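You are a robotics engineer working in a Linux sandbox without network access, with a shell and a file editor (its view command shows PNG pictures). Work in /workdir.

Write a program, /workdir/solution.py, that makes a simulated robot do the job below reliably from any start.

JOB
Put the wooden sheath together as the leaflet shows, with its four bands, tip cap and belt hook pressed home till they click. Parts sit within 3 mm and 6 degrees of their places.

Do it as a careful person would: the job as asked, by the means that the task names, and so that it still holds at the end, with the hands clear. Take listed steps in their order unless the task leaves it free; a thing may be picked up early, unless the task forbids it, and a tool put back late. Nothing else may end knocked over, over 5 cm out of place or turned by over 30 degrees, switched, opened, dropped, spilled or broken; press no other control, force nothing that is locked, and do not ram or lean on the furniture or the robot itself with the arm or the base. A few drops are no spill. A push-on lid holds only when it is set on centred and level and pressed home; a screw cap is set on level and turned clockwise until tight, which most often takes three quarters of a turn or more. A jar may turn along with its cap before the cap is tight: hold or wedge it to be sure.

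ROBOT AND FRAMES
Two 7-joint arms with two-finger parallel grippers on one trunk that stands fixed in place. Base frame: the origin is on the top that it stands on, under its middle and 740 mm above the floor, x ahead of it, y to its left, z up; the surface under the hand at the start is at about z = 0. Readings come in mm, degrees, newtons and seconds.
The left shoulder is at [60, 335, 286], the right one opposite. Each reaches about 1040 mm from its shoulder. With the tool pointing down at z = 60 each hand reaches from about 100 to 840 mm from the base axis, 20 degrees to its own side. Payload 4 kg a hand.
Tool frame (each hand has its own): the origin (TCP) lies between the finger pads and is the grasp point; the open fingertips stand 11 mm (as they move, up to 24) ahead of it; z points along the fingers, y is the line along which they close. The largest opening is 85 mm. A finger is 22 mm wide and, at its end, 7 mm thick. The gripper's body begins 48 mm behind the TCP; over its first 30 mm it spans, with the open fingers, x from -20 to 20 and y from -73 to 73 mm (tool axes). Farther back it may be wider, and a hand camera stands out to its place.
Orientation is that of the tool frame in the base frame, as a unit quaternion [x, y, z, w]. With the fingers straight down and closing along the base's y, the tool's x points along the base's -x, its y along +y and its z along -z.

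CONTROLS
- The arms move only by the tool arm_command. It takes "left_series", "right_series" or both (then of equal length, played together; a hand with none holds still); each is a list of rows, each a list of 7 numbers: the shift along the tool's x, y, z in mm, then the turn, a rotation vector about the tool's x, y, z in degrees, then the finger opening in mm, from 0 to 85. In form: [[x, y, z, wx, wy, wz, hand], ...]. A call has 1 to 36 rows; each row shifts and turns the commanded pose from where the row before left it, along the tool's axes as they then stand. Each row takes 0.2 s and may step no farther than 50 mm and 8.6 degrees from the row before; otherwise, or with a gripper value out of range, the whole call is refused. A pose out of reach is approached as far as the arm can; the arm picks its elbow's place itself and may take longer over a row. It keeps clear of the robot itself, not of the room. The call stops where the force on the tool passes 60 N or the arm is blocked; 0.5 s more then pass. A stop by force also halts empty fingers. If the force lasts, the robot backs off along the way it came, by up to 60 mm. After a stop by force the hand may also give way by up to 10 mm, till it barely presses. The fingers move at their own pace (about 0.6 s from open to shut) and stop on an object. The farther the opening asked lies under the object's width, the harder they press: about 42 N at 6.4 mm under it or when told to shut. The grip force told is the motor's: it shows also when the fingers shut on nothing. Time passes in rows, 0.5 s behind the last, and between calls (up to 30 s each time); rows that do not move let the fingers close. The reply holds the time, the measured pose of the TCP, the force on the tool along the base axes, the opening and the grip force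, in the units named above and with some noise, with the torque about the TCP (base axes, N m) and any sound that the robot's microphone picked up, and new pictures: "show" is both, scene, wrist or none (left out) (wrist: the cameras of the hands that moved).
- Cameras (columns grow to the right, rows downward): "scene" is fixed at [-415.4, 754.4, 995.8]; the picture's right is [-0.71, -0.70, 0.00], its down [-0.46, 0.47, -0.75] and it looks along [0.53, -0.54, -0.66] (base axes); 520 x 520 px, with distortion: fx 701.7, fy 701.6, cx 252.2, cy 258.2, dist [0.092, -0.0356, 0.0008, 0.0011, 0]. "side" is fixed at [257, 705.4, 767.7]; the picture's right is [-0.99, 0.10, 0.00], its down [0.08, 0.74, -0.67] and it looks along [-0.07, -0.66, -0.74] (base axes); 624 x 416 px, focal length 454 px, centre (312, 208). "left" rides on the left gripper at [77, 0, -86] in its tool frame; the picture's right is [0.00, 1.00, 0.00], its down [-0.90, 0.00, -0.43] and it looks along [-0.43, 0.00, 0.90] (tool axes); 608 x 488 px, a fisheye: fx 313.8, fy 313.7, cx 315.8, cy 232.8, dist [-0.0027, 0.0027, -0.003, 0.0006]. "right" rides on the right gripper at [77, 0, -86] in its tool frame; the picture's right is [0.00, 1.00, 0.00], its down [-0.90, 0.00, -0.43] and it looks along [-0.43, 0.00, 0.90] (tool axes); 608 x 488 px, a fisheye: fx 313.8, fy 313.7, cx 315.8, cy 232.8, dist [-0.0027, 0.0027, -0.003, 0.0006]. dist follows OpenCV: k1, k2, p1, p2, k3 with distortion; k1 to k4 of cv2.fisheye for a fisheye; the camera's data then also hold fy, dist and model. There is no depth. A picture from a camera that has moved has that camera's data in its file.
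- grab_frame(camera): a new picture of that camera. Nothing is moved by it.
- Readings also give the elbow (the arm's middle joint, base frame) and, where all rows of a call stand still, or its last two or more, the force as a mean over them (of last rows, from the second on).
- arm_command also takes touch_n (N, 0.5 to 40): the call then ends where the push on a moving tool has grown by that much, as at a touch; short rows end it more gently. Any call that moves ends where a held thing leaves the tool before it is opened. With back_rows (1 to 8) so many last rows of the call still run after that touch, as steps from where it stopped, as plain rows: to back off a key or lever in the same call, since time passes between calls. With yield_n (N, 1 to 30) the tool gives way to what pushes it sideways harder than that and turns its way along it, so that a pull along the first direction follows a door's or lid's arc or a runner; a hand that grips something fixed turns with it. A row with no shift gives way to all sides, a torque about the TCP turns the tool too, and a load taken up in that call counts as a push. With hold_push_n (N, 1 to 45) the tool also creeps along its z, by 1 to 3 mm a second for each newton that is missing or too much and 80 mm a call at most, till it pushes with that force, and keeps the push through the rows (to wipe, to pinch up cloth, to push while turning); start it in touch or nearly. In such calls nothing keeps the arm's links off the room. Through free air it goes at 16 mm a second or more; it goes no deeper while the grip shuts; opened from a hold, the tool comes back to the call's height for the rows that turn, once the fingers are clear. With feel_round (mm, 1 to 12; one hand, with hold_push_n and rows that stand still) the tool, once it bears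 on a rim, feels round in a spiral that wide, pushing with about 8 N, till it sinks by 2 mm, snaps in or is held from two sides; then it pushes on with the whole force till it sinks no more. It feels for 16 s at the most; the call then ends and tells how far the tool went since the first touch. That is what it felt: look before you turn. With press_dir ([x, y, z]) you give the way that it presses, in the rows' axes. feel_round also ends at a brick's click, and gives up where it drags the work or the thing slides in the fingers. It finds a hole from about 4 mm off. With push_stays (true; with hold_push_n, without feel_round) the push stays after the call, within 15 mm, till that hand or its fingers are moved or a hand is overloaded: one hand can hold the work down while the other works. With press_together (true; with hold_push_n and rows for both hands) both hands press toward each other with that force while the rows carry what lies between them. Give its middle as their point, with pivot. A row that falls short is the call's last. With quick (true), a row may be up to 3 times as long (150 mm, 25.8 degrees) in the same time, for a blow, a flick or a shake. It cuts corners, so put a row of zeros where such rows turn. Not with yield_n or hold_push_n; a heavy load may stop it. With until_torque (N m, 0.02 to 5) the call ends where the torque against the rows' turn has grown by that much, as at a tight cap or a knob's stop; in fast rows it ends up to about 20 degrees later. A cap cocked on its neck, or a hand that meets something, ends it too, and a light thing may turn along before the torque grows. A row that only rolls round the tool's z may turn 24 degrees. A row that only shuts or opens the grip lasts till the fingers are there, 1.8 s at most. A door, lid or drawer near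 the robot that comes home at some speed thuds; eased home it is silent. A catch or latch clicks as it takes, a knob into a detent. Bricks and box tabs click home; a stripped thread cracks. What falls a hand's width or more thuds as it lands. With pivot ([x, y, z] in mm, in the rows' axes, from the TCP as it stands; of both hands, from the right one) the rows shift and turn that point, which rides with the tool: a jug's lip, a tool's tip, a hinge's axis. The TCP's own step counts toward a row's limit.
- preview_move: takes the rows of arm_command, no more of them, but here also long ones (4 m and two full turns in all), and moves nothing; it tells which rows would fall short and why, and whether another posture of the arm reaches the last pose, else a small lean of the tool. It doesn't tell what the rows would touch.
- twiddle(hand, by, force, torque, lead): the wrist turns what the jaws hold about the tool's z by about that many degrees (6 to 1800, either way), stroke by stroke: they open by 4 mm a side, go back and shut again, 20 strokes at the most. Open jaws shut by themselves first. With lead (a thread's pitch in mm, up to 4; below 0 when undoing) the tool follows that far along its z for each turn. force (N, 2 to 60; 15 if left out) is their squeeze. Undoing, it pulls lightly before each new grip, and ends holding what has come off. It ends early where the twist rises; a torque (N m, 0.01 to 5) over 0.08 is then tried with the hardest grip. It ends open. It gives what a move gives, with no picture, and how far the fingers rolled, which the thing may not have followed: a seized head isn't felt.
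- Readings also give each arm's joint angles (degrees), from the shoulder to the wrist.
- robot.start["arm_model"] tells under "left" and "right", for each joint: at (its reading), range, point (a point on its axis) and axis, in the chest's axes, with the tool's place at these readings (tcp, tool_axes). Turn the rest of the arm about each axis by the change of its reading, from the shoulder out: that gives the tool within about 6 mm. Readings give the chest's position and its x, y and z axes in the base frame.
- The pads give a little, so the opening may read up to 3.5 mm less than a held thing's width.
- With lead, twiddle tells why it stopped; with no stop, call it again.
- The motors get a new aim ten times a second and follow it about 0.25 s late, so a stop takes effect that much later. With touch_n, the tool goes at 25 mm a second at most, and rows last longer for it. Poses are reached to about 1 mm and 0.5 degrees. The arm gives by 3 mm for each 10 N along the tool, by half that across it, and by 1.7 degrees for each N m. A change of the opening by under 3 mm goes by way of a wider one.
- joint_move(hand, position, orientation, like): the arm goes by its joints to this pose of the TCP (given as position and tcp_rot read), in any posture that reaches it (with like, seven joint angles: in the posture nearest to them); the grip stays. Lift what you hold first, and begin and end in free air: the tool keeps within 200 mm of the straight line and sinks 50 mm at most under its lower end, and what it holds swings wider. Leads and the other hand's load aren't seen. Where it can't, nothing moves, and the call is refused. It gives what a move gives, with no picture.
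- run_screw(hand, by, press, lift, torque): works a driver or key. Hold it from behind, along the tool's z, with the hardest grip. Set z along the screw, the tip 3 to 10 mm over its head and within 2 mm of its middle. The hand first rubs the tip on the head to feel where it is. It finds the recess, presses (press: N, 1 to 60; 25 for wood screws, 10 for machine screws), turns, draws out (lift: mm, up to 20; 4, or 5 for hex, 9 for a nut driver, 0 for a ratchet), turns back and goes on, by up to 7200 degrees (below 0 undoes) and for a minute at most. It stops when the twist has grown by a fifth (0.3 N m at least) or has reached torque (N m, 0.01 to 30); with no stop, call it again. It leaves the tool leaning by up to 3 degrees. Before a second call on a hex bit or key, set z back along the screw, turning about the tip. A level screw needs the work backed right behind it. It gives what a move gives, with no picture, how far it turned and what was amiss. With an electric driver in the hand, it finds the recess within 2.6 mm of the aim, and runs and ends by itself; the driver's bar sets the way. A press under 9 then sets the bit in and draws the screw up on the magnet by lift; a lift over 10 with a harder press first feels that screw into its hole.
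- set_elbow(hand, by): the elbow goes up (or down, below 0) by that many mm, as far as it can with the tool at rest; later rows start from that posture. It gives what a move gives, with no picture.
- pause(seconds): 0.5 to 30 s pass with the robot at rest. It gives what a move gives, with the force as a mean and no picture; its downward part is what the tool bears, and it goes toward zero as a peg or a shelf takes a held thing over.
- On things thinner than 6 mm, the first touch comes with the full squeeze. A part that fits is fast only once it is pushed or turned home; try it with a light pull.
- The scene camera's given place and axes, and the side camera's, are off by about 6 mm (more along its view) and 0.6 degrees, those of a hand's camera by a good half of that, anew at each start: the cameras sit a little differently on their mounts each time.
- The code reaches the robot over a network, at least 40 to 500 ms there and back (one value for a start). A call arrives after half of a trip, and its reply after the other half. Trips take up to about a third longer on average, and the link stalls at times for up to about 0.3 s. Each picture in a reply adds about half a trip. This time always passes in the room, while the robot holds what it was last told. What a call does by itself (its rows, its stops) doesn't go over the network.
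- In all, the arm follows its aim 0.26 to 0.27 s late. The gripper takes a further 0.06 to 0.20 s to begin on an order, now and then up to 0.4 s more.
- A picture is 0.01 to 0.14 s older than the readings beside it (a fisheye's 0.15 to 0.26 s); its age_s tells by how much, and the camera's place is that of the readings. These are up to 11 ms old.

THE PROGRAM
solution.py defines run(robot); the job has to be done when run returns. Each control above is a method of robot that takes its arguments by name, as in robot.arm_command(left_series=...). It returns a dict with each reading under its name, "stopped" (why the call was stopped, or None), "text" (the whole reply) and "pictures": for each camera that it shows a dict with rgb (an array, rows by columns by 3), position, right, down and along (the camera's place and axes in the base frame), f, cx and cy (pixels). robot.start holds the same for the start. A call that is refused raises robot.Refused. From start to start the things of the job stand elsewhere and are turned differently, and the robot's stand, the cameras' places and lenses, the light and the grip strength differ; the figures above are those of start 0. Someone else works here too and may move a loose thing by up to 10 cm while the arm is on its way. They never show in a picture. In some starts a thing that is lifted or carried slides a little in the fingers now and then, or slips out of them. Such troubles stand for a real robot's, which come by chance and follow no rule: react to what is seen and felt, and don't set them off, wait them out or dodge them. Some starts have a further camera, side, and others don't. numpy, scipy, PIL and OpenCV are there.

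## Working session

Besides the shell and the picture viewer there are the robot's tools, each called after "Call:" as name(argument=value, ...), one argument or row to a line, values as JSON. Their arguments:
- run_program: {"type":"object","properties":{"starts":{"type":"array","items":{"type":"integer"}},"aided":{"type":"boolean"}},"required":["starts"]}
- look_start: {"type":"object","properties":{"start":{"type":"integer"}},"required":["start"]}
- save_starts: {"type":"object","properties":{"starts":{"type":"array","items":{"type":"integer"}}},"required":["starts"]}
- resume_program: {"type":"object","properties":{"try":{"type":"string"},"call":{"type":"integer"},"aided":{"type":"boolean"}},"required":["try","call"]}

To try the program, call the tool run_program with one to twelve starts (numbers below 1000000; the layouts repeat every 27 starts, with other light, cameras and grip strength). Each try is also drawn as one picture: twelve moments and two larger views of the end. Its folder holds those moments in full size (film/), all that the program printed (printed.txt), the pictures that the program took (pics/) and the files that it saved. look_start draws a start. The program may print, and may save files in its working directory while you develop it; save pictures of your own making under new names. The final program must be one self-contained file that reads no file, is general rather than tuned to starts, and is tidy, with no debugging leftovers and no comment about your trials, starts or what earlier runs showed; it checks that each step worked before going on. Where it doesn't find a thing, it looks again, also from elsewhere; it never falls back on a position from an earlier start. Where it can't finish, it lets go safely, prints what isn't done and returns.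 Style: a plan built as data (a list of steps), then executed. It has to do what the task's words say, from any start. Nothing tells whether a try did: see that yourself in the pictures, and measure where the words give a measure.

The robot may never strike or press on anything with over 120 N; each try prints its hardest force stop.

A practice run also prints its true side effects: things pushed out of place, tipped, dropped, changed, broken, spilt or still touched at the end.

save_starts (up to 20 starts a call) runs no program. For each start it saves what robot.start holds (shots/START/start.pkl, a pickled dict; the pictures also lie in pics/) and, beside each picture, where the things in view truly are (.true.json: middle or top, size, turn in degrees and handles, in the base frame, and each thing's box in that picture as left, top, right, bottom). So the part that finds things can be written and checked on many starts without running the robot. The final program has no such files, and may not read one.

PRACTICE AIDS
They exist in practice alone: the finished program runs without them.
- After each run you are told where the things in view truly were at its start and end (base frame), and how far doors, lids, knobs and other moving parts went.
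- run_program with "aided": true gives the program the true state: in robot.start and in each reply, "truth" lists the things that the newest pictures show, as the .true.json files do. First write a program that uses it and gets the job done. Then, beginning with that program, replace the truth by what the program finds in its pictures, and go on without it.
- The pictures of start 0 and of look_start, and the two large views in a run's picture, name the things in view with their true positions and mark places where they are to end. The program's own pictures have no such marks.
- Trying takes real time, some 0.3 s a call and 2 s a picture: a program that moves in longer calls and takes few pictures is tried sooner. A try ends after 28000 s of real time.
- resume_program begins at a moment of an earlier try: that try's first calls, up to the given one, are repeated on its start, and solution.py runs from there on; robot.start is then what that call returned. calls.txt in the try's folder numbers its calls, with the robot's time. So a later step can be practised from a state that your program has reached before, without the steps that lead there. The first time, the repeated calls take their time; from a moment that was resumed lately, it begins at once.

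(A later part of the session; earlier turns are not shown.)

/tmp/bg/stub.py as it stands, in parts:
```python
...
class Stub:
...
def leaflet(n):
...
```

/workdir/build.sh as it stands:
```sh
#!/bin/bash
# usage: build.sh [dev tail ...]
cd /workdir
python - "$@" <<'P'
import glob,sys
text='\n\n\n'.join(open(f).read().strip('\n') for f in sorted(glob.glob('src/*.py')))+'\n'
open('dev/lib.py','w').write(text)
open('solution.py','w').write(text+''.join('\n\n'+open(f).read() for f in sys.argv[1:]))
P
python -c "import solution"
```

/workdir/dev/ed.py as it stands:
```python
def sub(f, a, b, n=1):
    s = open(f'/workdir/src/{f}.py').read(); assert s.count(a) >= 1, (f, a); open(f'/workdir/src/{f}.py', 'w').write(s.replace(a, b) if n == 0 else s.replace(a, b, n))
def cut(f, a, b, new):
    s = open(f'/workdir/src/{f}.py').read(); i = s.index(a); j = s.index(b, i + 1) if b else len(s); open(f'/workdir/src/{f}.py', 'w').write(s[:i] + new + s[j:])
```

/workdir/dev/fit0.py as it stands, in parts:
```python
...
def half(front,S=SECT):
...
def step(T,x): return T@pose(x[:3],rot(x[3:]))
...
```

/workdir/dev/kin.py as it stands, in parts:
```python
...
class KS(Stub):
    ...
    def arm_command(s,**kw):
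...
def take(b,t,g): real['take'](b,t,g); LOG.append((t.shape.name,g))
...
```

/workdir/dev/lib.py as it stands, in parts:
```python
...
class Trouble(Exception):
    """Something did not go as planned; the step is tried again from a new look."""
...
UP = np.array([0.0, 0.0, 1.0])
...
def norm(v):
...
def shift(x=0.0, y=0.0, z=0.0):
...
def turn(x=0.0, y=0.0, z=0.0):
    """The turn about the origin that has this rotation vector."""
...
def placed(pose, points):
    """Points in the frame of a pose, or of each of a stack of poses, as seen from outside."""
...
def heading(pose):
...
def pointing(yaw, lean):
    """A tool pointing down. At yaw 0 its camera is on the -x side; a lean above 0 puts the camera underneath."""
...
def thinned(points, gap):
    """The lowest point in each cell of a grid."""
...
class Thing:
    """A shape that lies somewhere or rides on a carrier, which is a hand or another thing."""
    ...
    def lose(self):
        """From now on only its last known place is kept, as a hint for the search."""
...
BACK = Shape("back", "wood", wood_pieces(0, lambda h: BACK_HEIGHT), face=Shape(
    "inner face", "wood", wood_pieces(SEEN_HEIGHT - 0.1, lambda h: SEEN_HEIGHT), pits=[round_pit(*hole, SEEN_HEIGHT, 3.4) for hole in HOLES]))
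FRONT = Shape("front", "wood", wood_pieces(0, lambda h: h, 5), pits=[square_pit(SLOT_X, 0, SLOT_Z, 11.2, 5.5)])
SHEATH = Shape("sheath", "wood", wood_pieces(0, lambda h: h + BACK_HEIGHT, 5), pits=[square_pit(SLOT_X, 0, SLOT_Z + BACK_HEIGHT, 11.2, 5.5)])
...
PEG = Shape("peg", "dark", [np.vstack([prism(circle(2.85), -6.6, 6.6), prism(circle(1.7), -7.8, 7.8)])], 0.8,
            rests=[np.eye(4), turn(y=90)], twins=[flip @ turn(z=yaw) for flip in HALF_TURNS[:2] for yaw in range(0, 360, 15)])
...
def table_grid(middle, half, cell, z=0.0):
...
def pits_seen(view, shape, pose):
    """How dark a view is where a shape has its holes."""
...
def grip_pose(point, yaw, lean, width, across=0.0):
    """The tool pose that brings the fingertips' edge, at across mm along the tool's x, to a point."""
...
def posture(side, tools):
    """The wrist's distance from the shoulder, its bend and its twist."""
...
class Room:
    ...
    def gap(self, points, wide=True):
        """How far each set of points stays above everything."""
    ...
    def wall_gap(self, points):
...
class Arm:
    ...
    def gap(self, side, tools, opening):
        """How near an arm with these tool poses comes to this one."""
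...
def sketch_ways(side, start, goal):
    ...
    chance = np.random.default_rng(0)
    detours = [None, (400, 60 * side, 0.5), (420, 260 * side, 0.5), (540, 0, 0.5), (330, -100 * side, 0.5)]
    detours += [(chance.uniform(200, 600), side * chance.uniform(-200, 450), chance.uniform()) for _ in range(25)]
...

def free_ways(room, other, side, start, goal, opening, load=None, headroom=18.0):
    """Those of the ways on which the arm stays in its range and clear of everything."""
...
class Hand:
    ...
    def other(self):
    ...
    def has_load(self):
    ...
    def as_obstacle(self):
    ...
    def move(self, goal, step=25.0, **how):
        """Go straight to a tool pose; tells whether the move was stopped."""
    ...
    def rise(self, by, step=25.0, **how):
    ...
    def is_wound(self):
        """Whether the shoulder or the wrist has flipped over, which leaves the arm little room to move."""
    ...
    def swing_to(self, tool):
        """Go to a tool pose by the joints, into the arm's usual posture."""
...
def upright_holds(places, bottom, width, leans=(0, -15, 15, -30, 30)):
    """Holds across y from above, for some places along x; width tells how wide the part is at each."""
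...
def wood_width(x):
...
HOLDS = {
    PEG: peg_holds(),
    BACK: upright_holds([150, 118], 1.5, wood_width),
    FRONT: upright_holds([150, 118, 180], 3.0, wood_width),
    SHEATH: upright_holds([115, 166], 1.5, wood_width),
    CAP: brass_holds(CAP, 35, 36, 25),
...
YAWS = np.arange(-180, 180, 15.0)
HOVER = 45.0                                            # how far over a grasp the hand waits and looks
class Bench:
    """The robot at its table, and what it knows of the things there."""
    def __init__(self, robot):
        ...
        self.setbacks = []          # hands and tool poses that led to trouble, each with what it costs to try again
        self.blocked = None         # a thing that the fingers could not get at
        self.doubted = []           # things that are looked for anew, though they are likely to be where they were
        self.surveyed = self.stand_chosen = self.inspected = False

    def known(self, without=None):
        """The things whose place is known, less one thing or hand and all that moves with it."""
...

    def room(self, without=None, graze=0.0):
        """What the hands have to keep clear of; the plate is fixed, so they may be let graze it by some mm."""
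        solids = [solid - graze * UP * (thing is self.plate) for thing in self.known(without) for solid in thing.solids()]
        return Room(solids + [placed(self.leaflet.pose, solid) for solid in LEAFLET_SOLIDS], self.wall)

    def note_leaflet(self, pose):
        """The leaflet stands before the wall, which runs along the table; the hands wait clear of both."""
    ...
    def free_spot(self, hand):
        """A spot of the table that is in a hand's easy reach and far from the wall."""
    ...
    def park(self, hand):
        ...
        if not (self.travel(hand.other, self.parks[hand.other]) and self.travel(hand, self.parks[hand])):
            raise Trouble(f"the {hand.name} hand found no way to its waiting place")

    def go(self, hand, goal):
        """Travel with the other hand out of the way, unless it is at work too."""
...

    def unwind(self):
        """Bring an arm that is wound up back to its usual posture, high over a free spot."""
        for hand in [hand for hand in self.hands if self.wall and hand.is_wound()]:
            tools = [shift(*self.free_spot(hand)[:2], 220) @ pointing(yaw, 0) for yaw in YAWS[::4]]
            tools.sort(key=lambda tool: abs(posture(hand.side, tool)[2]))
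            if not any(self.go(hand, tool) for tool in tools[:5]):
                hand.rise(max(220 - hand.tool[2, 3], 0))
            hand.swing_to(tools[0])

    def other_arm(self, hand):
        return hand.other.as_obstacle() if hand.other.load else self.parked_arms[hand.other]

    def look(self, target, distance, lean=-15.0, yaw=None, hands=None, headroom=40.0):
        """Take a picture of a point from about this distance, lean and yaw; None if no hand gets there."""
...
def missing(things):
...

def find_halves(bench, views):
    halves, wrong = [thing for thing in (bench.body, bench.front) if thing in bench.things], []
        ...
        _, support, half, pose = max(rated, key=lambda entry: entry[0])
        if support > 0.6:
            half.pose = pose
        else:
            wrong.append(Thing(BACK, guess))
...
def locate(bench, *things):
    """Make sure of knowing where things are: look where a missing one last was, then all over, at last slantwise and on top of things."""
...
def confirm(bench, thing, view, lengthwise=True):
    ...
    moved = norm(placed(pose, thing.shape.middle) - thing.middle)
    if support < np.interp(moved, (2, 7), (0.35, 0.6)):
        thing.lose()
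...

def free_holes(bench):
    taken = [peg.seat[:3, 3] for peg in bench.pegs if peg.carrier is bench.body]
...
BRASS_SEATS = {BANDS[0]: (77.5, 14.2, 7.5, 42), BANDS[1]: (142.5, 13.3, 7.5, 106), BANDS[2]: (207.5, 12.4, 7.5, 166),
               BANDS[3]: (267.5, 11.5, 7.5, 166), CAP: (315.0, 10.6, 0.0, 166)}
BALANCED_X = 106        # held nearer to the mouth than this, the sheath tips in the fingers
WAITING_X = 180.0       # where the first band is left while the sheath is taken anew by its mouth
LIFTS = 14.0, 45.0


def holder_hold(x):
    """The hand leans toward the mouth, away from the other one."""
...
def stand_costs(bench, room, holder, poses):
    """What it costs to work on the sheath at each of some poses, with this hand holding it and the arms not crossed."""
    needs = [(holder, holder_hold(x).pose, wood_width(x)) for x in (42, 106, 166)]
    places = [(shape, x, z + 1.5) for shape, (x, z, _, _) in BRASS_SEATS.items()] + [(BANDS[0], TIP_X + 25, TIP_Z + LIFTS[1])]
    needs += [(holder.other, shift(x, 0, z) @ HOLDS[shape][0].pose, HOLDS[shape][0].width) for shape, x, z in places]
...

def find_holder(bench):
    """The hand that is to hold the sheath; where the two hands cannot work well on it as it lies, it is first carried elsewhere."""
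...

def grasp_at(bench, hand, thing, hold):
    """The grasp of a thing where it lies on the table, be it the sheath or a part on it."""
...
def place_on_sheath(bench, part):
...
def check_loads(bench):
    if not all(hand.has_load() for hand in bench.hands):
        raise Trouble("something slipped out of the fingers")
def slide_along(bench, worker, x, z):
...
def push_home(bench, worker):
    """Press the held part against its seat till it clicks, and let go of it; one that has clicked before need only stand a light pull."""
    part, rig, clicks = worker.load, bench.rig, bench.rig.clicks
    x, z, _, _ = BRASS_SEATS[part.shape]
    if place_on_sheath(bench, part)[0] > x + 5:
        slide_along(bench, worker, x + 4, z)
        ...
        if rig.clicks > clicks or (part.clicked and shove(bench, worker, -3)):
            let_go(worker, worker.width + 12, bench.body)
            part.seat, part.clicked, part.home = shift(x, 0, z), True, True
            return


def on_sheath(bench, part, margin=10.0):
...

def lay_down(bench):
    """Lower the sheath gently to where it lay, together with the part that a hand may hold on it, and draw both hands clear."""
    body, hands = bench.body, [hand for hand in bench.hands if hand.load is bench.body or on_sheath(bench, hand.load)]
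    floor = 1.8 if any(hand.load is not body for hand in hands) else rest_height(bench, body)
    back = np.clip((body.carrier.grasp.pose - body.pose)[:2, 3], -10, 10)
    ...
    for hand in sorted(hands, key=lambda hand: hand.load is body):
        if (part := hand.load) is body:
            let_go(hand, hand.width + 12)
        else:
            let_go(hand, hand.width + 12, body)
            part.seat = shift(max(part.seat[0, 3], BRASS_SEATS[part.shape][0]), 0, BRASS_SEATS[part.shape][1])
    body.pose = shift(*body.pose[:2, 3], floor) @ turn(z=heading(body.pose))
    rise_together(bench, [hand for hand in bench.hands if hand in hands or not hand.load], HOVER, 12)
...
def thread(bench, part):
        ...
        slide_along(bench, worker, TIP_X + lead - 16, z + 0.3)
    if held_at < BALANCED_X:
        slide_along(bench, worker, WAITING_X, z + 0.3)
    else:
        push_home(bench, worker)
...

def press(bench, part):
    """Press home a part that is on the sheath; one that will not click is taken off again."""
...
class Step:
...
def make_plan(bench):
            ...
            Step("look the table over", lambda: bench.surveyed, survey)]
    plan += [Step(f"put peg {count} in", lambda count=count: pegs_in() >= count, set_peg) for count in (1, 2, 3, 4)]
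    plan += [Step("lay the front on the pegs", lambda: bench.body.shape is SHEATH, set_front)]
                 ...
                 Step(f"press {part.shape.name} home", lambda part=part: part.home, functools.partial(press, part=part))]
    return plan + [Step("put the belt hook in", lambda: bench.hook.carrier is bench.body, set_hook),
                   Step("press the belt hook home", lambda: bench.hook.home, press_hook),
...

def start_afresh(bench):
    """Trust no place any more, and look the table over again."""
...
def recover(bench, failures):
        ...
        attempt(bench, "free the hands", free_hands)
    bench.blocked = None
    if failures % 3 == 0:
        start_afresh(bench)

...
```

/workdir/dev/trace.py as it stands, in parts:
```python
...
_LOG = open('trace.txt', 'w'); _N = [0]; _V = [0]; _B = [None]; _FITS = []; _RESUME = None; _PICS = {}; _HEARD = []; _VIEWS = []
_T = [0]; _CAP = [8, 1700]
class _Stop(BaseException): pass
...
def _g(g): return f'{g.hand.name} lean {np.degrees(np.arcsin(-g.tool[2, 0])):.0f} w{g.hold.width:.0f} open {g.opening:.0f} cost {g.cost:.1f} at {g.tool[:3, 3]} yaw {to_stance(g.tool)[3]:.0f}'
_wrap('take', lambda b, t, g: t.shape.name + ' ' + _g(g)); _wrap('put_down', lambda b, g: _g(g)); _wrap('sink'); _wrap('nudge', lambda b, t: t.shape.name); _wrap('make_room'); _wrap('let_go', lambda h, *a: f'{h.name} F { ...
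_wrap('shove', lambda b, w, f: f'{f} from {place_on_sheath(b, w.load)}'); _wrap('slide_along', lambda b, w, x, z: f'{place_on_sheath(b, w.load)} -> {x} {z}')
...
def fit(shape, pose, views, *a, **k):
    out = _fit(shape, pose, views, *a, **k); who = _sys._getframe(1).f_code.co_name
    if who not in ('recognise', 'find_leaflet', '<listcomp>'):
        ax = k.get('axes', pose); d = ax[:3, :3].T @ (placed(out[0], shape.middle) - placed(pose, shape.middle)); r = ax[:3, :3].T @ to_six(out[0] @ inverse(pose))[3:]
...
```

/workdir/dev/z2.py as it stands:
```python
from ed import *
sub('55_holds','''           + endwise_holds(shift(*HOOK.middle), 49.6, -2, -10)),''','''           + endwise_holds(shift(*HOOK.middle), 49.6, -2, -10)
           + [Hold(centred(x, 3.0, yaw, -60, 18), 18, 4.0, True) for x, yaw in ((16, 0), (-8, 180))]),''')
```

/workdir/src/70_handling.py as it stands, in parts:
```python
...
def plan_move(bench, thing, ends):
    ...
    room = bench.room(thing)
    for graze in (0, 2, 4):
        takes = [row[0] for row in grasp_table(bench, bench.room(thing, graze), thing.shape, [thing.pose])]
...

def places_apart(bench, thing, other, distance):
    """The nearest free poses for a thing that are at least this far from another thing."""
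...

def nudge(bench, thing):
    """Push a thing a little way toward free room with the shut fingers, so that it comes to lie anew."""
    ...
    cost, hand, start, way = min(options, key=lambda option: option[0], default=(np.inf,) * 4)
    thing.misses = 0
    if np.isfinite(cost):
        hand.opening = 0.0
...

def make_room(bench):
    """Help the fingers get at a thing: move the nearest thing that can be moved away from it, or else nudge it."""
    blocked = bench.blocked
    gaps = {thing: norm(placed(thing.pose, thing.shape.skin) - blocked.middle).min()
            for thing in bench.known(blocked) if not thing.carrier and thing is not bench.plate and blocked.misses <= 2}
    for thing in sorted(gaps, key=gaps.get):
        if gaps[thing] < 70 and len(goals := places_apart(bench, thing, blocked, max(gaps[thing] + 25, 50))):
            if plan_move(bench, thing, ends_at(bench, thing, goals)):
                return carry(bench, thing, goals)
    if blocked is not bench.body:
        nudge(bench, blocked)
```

```bash
cd /workdir && cp -r src dev/src_035 && python - <<'P'
import sys; sys.path.insert(0,'dev')
from ed import *
# --- band 1 against the flat fingers
sub('80_banding','''LIFTS = 14.0, 45.0
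''','''LIFTS = 14.0, 45.0
BUTT = grip_pose((-16, 0, 0.5), 0, 0, 0)    # the shut fingers, upright behind the mouth
''')
sub('80_banding','''    needs = [(holder, holder_hold(x).pose, wood_width(x)) for x in (42, 106, 166)]
''','''    needs = [(holder, holder_hold(x).pose, wood_width(x)) for x in (42, 106, 166)] + [(holder, BUTT, 0)] * (not bench.brass[0].home)
''')
sub('80_banding','''    if not all(hand.has_load() for hand in bench.hands):''','''    if not all(hand.has_load() for hand in bench.hands if hand.load):''')
sub('80_banding','''    """Press the held part against its seat till it clicks, and let go of it; one that has clicked before need only stand a light pull."""''',
'''    """Press the held part against its seat till it clicks; one that has clicked before need only stand a light pull."""''')
sub('80_banding','''    if place_on_sheath(bench, part)[0] > x + 5:''','''    if place_on_sheath(bench, part)[0] > x + 7:''')
sub('80_banding','''            let_go(worker, worker.width + 12, bench.body)
            part.seat, part.clicked, part.home = shift(x, 0, z), True, True
            return
''','''            part.clicked = part.home = True
            return
''')
cut('80_banding','def lay_down','    floor = 1.8','''def leave_on_sheath(bench, worker):
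    part = worker.load
    x, z, _, _ = BRASS_SEATS[part.shape]
    let_go(worker, worker.width + 12, bench.body)
    part.seat = shift(x if part.home else max(part.seat[0, 3], x), 0, z)


def lay_down(bench):
    """Lower the sheath gently to where it lay, together with a loose part that a hand may hold on it, and draw both hands clear."""
    body, worker = bench.body, bench.body.carrier.other
    if worker.load and worker.load.home:
        leave_on_sheath(bench, worker)
    hands = [hand for hand in bench.hands if hand.load is body or on_sheath(bench, hand.load)]
''')
sub('80_banding','''        if (part := hand.load) is body:
            let_go(hand, hand.width + 12)
        else:
            let_go(hand, hand.width + 12, body)
            part.seat = shift(max(part.seat[0, 3], BRASS_SEATS[part.shape][0]), 0, BRASS_SEATS[part.shape][1])
''','''        if hand.load is body:
            let_go(hand, hand.width + 12)
        else:
            leave_on_sheath(bench, hand)
''')
sub('80_banding','''    if held_at < BALANCED_X:
''','''    if held_at < BALANCED_X:
        bench.squared = False
''')
sub('80_banding','''def press(bench, part):''','''def square_halves(bench):
    """The front has some play on its pegs, and the first band holds only where the halves lie flush.

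    So that band is pressed home while the halves are free to slide, and butt with their mouth against the other hand's fingers.
    """
    body, band = bench.body, bench.brass[0]
    x, z, _, held_at = BRASS_SEATS[band.shape]
    worker = take_both(bench, band, held_at, 1.5)
    if place_on_sheath(bench, band)[0] > x + 6:
        slide_along(bench, worker, x + 4, z)
    holder, butt = worker.other, body.pose @ BUTT
    let_go(holder, holder.width + 12, worker)
    holder.rise(HOVER, 12)
    holder.opening = 0.0
    if holder.move(shift(z=HOVER) @ butt, 15, still=2) or holder.move(butt, 5, touch_n=4):
        raise Trouble("the fingers met something behind the sheath's mouth")
    push_home(bench, worker)
    body.pose = body.pose @ shift(place_on_sheath(bench, band)[0] - x)
    bench.squared = True
    lay_down(bench)


def press(bench, part):''')
sub('60_bench','self.surveyed = self.stand_chosen = self.inspected = False','self.surveyed = self.stand_chosen = self.squared = self.inspected = False')
cut('90_plan','    plan += [Step(f"put peg','    return plan + [','''    plan += [Step("have the front at hand", lambda: bench.front not in bench.things or lies_flat(bench.front), clear_back)]
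    plan += [Step(f"put peg {count} in", lambda count=count: pegs_in() >= count, set_peg) for count in (1, 2, 3, 4)]
    plan += [Step("lay the front on the pegs", lambda: bench.body.shape is SHEATH, set_front)]
    for part in bench.brass:
        name = part.shape.name
        plan += [Step(f"slide {name} on", lambda part=part: part.carrier is bench.body, functools.partial(thread, part=part))]
        plan += [Step(f"square the halves with {name}", lambda: bench.squared, square_halves)] * (part is bench.brass[0])
        plan += [Step(f"press {name} home", lambda part=part: part.home, functools.partial(press, part=part))]
''')
# --- the front lying on the back
sub('65_survey','''def find_halves(bench, views):''','''def lies_flat(half):
    return not half.lost and half.middle[2] < half.shape.middle[2] + 2.5


def find_perched(bench, guess, view):
    """The front's pose if it has fallen onto the back near a guess, to lie on it or lean against it; else None."""
    middle, yaw, rated = placed(guess, BACK.middle), heading(guess), []
    views = [view, *filter(None, (bench.look(middle, 240, 15, (yaw + side, False)) for side in (90, -90)))]
    for flip, aside, (z, roll) in itertools.product((0, 180), (0, -16, 16), ((11, 0), (20, 0), (10, 21), (10, -21), (5, 12), (5, -12))):
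        frame = shift(*middle[:2], z) @ turn(z=yaw + flip)
        pose = frame @ shift(y=aside) @ turn(x=roll) @ shift(-FRONT.middle[0])
        pose, support = fit(FRONT, pose, views, (30, 30, 1, 1, 0.3, 15), (14, 10, 7, 5, 3, 2), axes=frame)
        rated.append((support + 0.3 * np.mean([pits_seen(each, FRONT, pose) for each in views]), pose))
    score, pose = max(rated, key=lambda entry: entry[0])
    return pose if score > 0.55 and pits_seen(view, FRONT, pose) > 0.4 and not lies_flat(Thing(FRONT, pose)) else None


def find_halves(bench, views):''')
sub('65_survey','''        if support > 0.6:
            half.pose = pose
''','''        may_have_fallen = bench.surveyed and support < 0.78 and bench.front in missing(halves)
        if may_have_fallen and (perched := find_perched(bench, guess, view)) is not None:
            bench.front.pose = perched
        elif support > 0.6:
            half.pose = pose
''')
sub('75_joining','''def free_holes(bench):''','''def clear_back(bench):
    """Find the front; if it has fallen onto the back, lay it aside."""
    body, front = bench.body, bench.front
    if front.lost:
        body.lose()
        locate(bench, front)
    if not lies_flat(front):
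        beneath = shift(*front.pose[:2, 3]) @ turn(z=heading(front.pose))
        end = fetch(bench, front, [Grasp(hand, hold, front.pose) for hand, hold in itertools.product(bench.hands, HOLDS[FRONT])])
        body.pose = beneath if body.lost else body.pose
        stow(bench, end.hand)
        body.lose()


def free_holes(bench):''')
sub('55_holds','''    FRONT: upright_holds([150, 118, 180], 3.0, wood_width),
''','''    FRONT: (upright_holds([150, 118, 180], 3.0, wood_width)
            + [replace(hold, cost=hold.cost + 3, rough=True) for hold in upright_holds([150, 118], 6.5, wood_width, (0, -20, 20))]),
''')
sub('90_plan','''def start_afresh(bench):''','''def note_parting(bench):
    """A sheath that has gone astray before any band was on it may have come apart, so it is put together anew."""
    body = bench.body
    if body.lost and body.shape is SHEATH and not any(part.carrier is body for part in bench.brass):
        body.shape = BACK
        bench.front.lose()
        bench.things += [bench.front, *bench.pegs]


def start_afresh(bench):''')
sub('90_plan','''    bench.blocked = None
    if failures''','''    bench.blocked = None
    note_parting(bench)
    if failures''')
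# --- ways out of a corner
sub('50_arms','''(540, 0, 0.5), (330, -100 * side, 0.5)]''','''(540, 0, 0.5), (330, -100 * side, 0.5), (290, 570 * side, 0.3)]''')
sub('60_bench','''            raise Trouble(f"the {hand.name} hand found no way to its waiting place")''','''            self.cornered.add(hand)
            raise Trouble(f"the {hand.name} hand found no way to its waiting place")''')
sub('60_bench','''        self.blocked = None ''','''        self.cornered = set()       # hands that found no way out of where they are
        self.blocked = None ''')
cut('60_bench','    def unwind','    def other_arm','''    def unwind(self):
        """Bring an arm that is wound up or cornered back to its usual posture, high over a free spot."""
        for hand in [hand for hand in self.hands if self.wall and (hand.is_wound() or hand in self.cornered)]:
            tools = [shift(*self.free_spot(hand)[:2], 220) @ pointing(yaw, 0) for yaw in YAWS[::4]]
            tools.sort(key=lambda tool: abs(posture(hand.side, tool)[2]))
            self.cornered.discard(hand)
            if not any(self.go(hand, tool) for tool in tools[:5]):
                hand.rise(max(220 - hand.tool[2, 3], 0))
            hand.swing_to(tools[0])

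''')
# --- tight places
sub('70_handling','for graze in (0, 2, 4):','for graze in (0, 2):')
sub('65_survey','''    if support < np.interp(moved, (2, 7), (0.35, 0.6)):''','''    if support < np.interp(moved, (2, 7), (0.25 if thing.shape is PEG else 0.35, 0.6)):''')
cut('70_handling','def places_apart','def nudge','''def gap_to(thing, points):
    return norm(placed(thing.pose, thing.shape.skin)[:, None] - points).min()


def move_away(bench, thing, points, distance):
    """Carry a thing to the nearest free place that is this far from some points; tells whether there was a way."""
    room, steps, skin = bench.room(thing), table_grid((0, 0), 180, 15).reshape(-1, 3), thinned(thing.shape.skin, 8)
    upright = thing.pose if thing.shape is not PEG else shift(*thing.middle[:2]) @ PEG.rests[0]
    poses = np.array([shift(*step + thing.middle) @ turn(z=yaw) @ shift(*-thing.middle) @ upright for step in steps for yaw in (0, -20, 20)])
    skins = placed(poses, skin)
    free = (room.gap(skins) > -0.5) & (room.wall_gap(skins).min(1) > 100) & (cKDTree(points).query(skins)[0].min(1) > distance)
    effort = norm(skins - placed(thing.pose, skin)).max(1) + 0.6 * norm(skins.mean(1) - (400, 0, 0))
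    goals = poses[free][np.argsort(effort[free])[:12]]
    if not len(goals) or not plan_move(bench, thing, ends_at(bench, thing, goals)):
        return False
    carry(bench, thing, goals)
    return True


''')
cut('70_handling','def make_room','','''def make_room(bench):
    """Help the fingers get at a thing: move the nearest thing that can be moved away from it, or else nudge it."""
    blocked, spot = bench.blocked, bench.blocked.middle[None]
    near = [thing for thing in bench.loose() if thing is not blocked and gap_to(thing, spot) < (70 if blocked.misses <= 2 else 30)]
    blocked.misses = 0
    for thing in sorted(near, key=lambda thing: gap_to(thing, spot)):
        if move_away(bench, thing, spot, max(gap_to(thing, spot) + 25, 50)):
            return
    if blocked is not bench.body:
        nudge(bench, blocked)
''')
sub('70_handling','''    thing.misses = 0
    if np.isfinite(cost):''','''    if np.isfinite(cost):''')
sub('60_bench','''    def room(self, without=None, graze=0.0):
        """What the hands have to keep clear of; the plate is fixed, so they may be let graze it by some mm."""
        solids = [solid - graze * UP * (thing is self.plate) for thing in self.known(without) for solid in thing.solids()]
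''','''    def loose(self):
        return [thing for thing in self.known() if not thing.carrier and thing is not self.plate]

    def room(self, without=None, graze=0.0, bare=False):
        """What the hands have to keep clear of, if bare only what stays; the plate is fixed, so they may be let graze it by some mm."""
        things = [thing for thing in self.known(without) if thing is self.plate or not bare]
        solids = [solid - graze * UP * (thing is self.plate) for thing in things for solid in thing.solids()]
''')
cut('80_banding','def find_holder','def grasp_at','''def best_stands(bench, room):
    """The easiest poses for working on the sheath, and what the very best costs."""
    spots, yaws = table_grid((460, 0), 260, 20).reshape(-1, 3), np.arange(-180, 180, 10)
    poses = np.array([shift(*spot) for spot in spots])[:, None] @ np.array([turn(z=yaw) @ SHEATH.rests[0] for yaw in yaws])
    poses = poses.reshape(-1, 4, 4)
    costs = np.min([stand_costs(bench, room, hand, poses) for hand in bench.hands], 0)
    return [poses[i] for i in np.argsort(costs)[:8] if costs[i] < costs.min() + 0.3], costs.min()


def clear_stand(bench):
    """Move one thing out of the best place for working on the sheath; tells whether that could be done."""
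    for pose in best_stands(bench, bench.room(bare=True))[0][:1]:
        line = placed(pose, [(x, 0, 0) for x in range(-30, 440, 15)])
        in_the_way = [thing for thing in bench.loose() if thing is not bench.body and gap_to(thing, line) < 65]
        return any(move_away(bench, thing, line, 75) for thing in sorted(in_the_way, key=lambda thing: gap_to(thing, line)))
    return False


def find_holder(bench):
    """The hand that is to hold the sheath; where the two hands cannot work well on it as it lies, it is first carried elsewhere."""
    body = bench.body
    for _ in range(5):
        locate(bench, body)
        room, holder = bench.room(body), bench.hands[int(heading(body.pose) > 0)]
        here = stand_costs(bench, room, holder, body.pose[None])[0]
        if np.isfinite(here) and bench.stand_chosen:
            return holder
        poses, cost = best_stands(bench, room)
        bench.stand_chosen = True
        if here > cost + 0.8:
            carry(bench, body, poses)
        elif np.isinf(here) and not clear_stand(bench):
            break
    raise Trouble("no place was found where both hands can work on the sheath")


''')
P
./build.sh dev/trace.py && grep -n "upright = thing.pose" -B3 -A8 src/70_handling.py | head -30
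```

```text
211-def move_away(bench, thing, points, distance):
212-    """Carry a thing to the nearest free place that is this far from some points; tells whether there was a way."""
213-    room, steps, skin = bench.room(thing), table_grid((0, 0), 180, 15).reshape(-1, 3), thinned(thing.shape.skin, 8)
214:    upright = thing.pose if thing.shape is not PEG else shift(*thing.middle[:2]) @ PEG.rests[0]
215-    poses = np.array([shift(*step + thing.middle) @ turn(z=yaw) @ shift(*-thing.middle) @ upright for step in steps for yaw in (0, -20, 20)])
216-    skins = placed(poses, skin)
217-    free = (room.gap(skins) > -0.5) & (room.wall_gap(skins).min(1) > 100) & (cKDTree(points).query(skins)[0].min(1) > distance)
218-    effort = norm(skins - placed(thing.pose, skin)).max(1) + 0.6 * norm(skins.mean(1) - (400, 0, 0))
219-    goals = poses[free][np.argsort(effort[free])[:12]]
220-    if not len(goals) or not plan_move(bench, thing, ends_at(bench, thing, goals)):
221-        return False
222-    carry(bench, thing, goals)
```

```bash
cd /workdir && python - <<'P'
import sys; sys.path.insert(0,'dev')
from ed import *
sub('70_handling','''    upright = thing.pose if thing.shape is not PEG else shift(*thing.middle[:2]) @ PEG.rests[0]
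    poses = np.array([shift(*step + thing.middle) @ turn(z=yaw) @ shift(*-thing.middle) @ upright for step in steps for yaw in (0, -20, 20)])
''','''    foot = np.r_[thing.middle[:2], placed(thing.pose, thing.shape.points)[:, 2].min()]
    poses = np.array([shift(*step[:2] + foot[:2]) @ turn(z=yaw) @ shift(*-foot) @ thing.pose for step in steps for yaw in (0, -20, 20)])
''')
P
./build.sh dev/trace.py; export OMP_NUM_THREADS=1
python - <<'P'
import sys; sys.path.insert(0,'/workdir/dev')
from stub import *
import time
V,M=pickle.load(open('runs/035_start7/views.pkl','rb'))
t=V[-1][2]
b=Bench(Stub(7)); b.note_leaflet(leaflet(7)); r=b.rig.robot
b.park(b.hands[0]); r.T['right']=t; b.rig.take(dict(r.arm_command(right_series=[[0]*6+[85]]),text='',stopped=None))
h=b.hands[1]; t0=time.time()
ways=list(itertools.islice(free_ways(b.room(h),h.other.as_obstacle(),-1,h.tool,b.parks[h],85),4)); print(len(ways),time.time()-t0)
for w in ways[:2]: print(np.array(w))
P
(python dev/kin.py 0 $(seq 0 2 26) > /tmp/k0a.txt 2>&1 &) ; python dev/kin.py 0 $(seq 1 2 26) > /tmp/k0b.txt 2>&1; sleep 20; cat /tmp/k0a.txt /tmp/k0b.txt | sort -n | cut -c1-220
```

```text
2 0.7715165615081787
[[  61.3 -571.8   85.9 -120.    14.7    0.1]
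 [  61.3 -571.8   85.9 -120.    14.7    0.1]
 [ 290.  -570.   163.8 -138.     0.     0. ]
 [ 490.  -420.   345.5 -180.     0.     0. ]
 [ 490.  -420.   345.5 -180.     0.     0. ]]
[[  61.3 -571.8   85.9 -120.    14.7    0.1]
 [  61.3 -571.8  110.  -120.    14.7    0.1]
 [ 290.  -570.   180.6 -138.     0.     0. ]
 [ 490.  -420.   345.5 -180.     0.     0. ]
 [ 490.  -420.   345.5 -180.     0.     0. ]]
0 0 OK  49s rows 2637 takes 6 1 1 7 1 2 2 2 2 1 worst 1.2 ['put peg 4 in: no way was found to move the peg'] 
1 1 OK  17s rows 2323 takes 4 0 1 7 1 1 1 1 2 1 worst 2.2 [] 
2 2 OK  18s rows 2233 takes 4 0 1 7 1 2 2 1 1 1 worst 3.5 [] 
3 3 OK  23s rows 2319 takes 4 0 1 7 1 2 2 1 2 1 worst 1.6 [] 
4 4 OK  24s rows 2424 takes 4 0 1 7 2 2 2 2 1 1 worst 1.6 [] 
5 5 OK  18s rows 2263 takes 4 0 1 7 1 2 1 2 1 1 worst 1.0 [] 
6 6 OK  38s rows 2652 takes 5 1 1 7 1 2 2 2 2 1 worst 1.2 ['put peg 4 in: no way was found to move the peg'] 
7 7 OK  31s rows 2802 takes 4 0 1 8 2 2 2 2 2 1 worst 3.3 [] 
8 8 OK  35s rows 2574 takes 4 0 1 8 2 2 2 2 2 1 worst 3.6 [] 
9 9 OK  28s rows 2477 takes 5 1 1 7 1 1 1 1 2 1 worst 1.9 ['put peg 4 in: no way was found to move the peg'] 
10 10 OK  32s rows 2481 takes 4 0 1 7 1 2 2 2 2 2 worst 1.1 [] 
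11 11 OK  22s rows 2170 takes 4 0 1 7 2 1 1 1 2 1 worst 1.3 [] 
12 12 OK  22s rows 2459 takes 4 0 1 7 2 2 2 1 1 1 worst 1.8 [] 
13 13 OK  24s rows 2228 takes 4 0 1 7 1 2 2 2 1 1 worst 0.8 [] 
14 14 OK  35s rows 2619 takes 5 0 1 7 1 2 2 1 2 2 worst 5.9 [] 
15 15 OK  25s rows 2367 takes 4 0 1 7 1 2 2 2 1 1 worst 3.1 [] 
16 16 OK  27s rows 2341 takes 4 0 1 7 1 1 2 1 2 1 worst 6.2 [] 
17 17 OK  18s rows 2265 takes 4 0 1 7 2 2 1 1 1 1 worst 1.2 [] 
19 19 OK  15s rows 2061 takes 4 0 1 7 1 2 1 1 1 1 worst 1.3 [] 
21 21 OK  26s rows 2376 takes 4 0 1 7 1 2 2 2 2 1 worst 2.8 [] 
23 23 OK  20s rows 2286 takes 4 0 1 7 1 2 2 1 2 1 worst 0.9 [] 
25 25 OK  17s rows 2250 takes 4 0 1 7 1 2 2 1 1 1 worst 2.0 [] 
```

```bash
cd /workdir; cat /tmp/k0a.txt /tmp/k0b.txt | sort -n | awk '{print $1,$3}' | tr '\n' ' '; pgrep -f kin.py; grep -c square_halves solution.py; tail -3 solution.py | cut -c1-100
```

```text
0 OK 1 OK 2 OK 3 OK 4 OK 5 OK 6 OK 7 OK 8 OK 9 OK 10 OK 11 OK 12 OK 13 OK 14 OK 15 OK 16 OK 17 OK 18 OK 19 OK 20 OK 21 OK 22 OK 23 OK 24 OK 25 OK 26 OK 2
        for F in _FITS:
            for v in F['views']: v['rgb'] = seen.setdefault(id(v['rgb']), _c.imencode('.png', v['rgb
        _pk.dump(_FITS, open('fits.pkl', 'wb')); _pk.dump((_VIEWS, {h.name: h.mount for h in _B[0].h
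```

```bash
cd /workdir && sed -i 's/_CAP = \[8, 1700\]/_CAP = [9, 2300]/' dev/trace.py && sed -i "s/_wrap('take_off');/_wrap('take_off'); _wrap('clear_stand'); _wrap('move_away', lambda b, t, *a: t.shape.name); _wrap('find_perched');/" dev/trace.py && sed -i "s/if who not in ('recognise', 'find_leaflet', '<listcomp>')/if who not in ('recognise', 'find_leaflet', '<listcomp>', 'find_perched')/" dev/trace.py && cat >> dev/trace.py <<'P'
_find_perched = find_perched
def find_perched(*a):
    p = _find_perched(*a)
    if p is not None: _log('    perched', placed(p, FRONT.middle), Rotation.from_matrix(p[:3, :3]).as_euler('ZYX', degrees=True))
    return p
P
./build.sh dev/trace.py && mkdir -p /tmp/kin && cp -r dev/*.py /tmp/kin/ && sed -i "s#/workdir/dev#/tmp/kin#" /tmp/kin/{kin,stub,lay}.py && (OMP_NUM_THREADS=1 nohup nice python /tmp/kin/kin.py 2 42 46 61 78 29 58 75 77 27 35 $(seq 81 110) > /tmp/k2.txt 2>&1 &)
```

```text
(no output)
```

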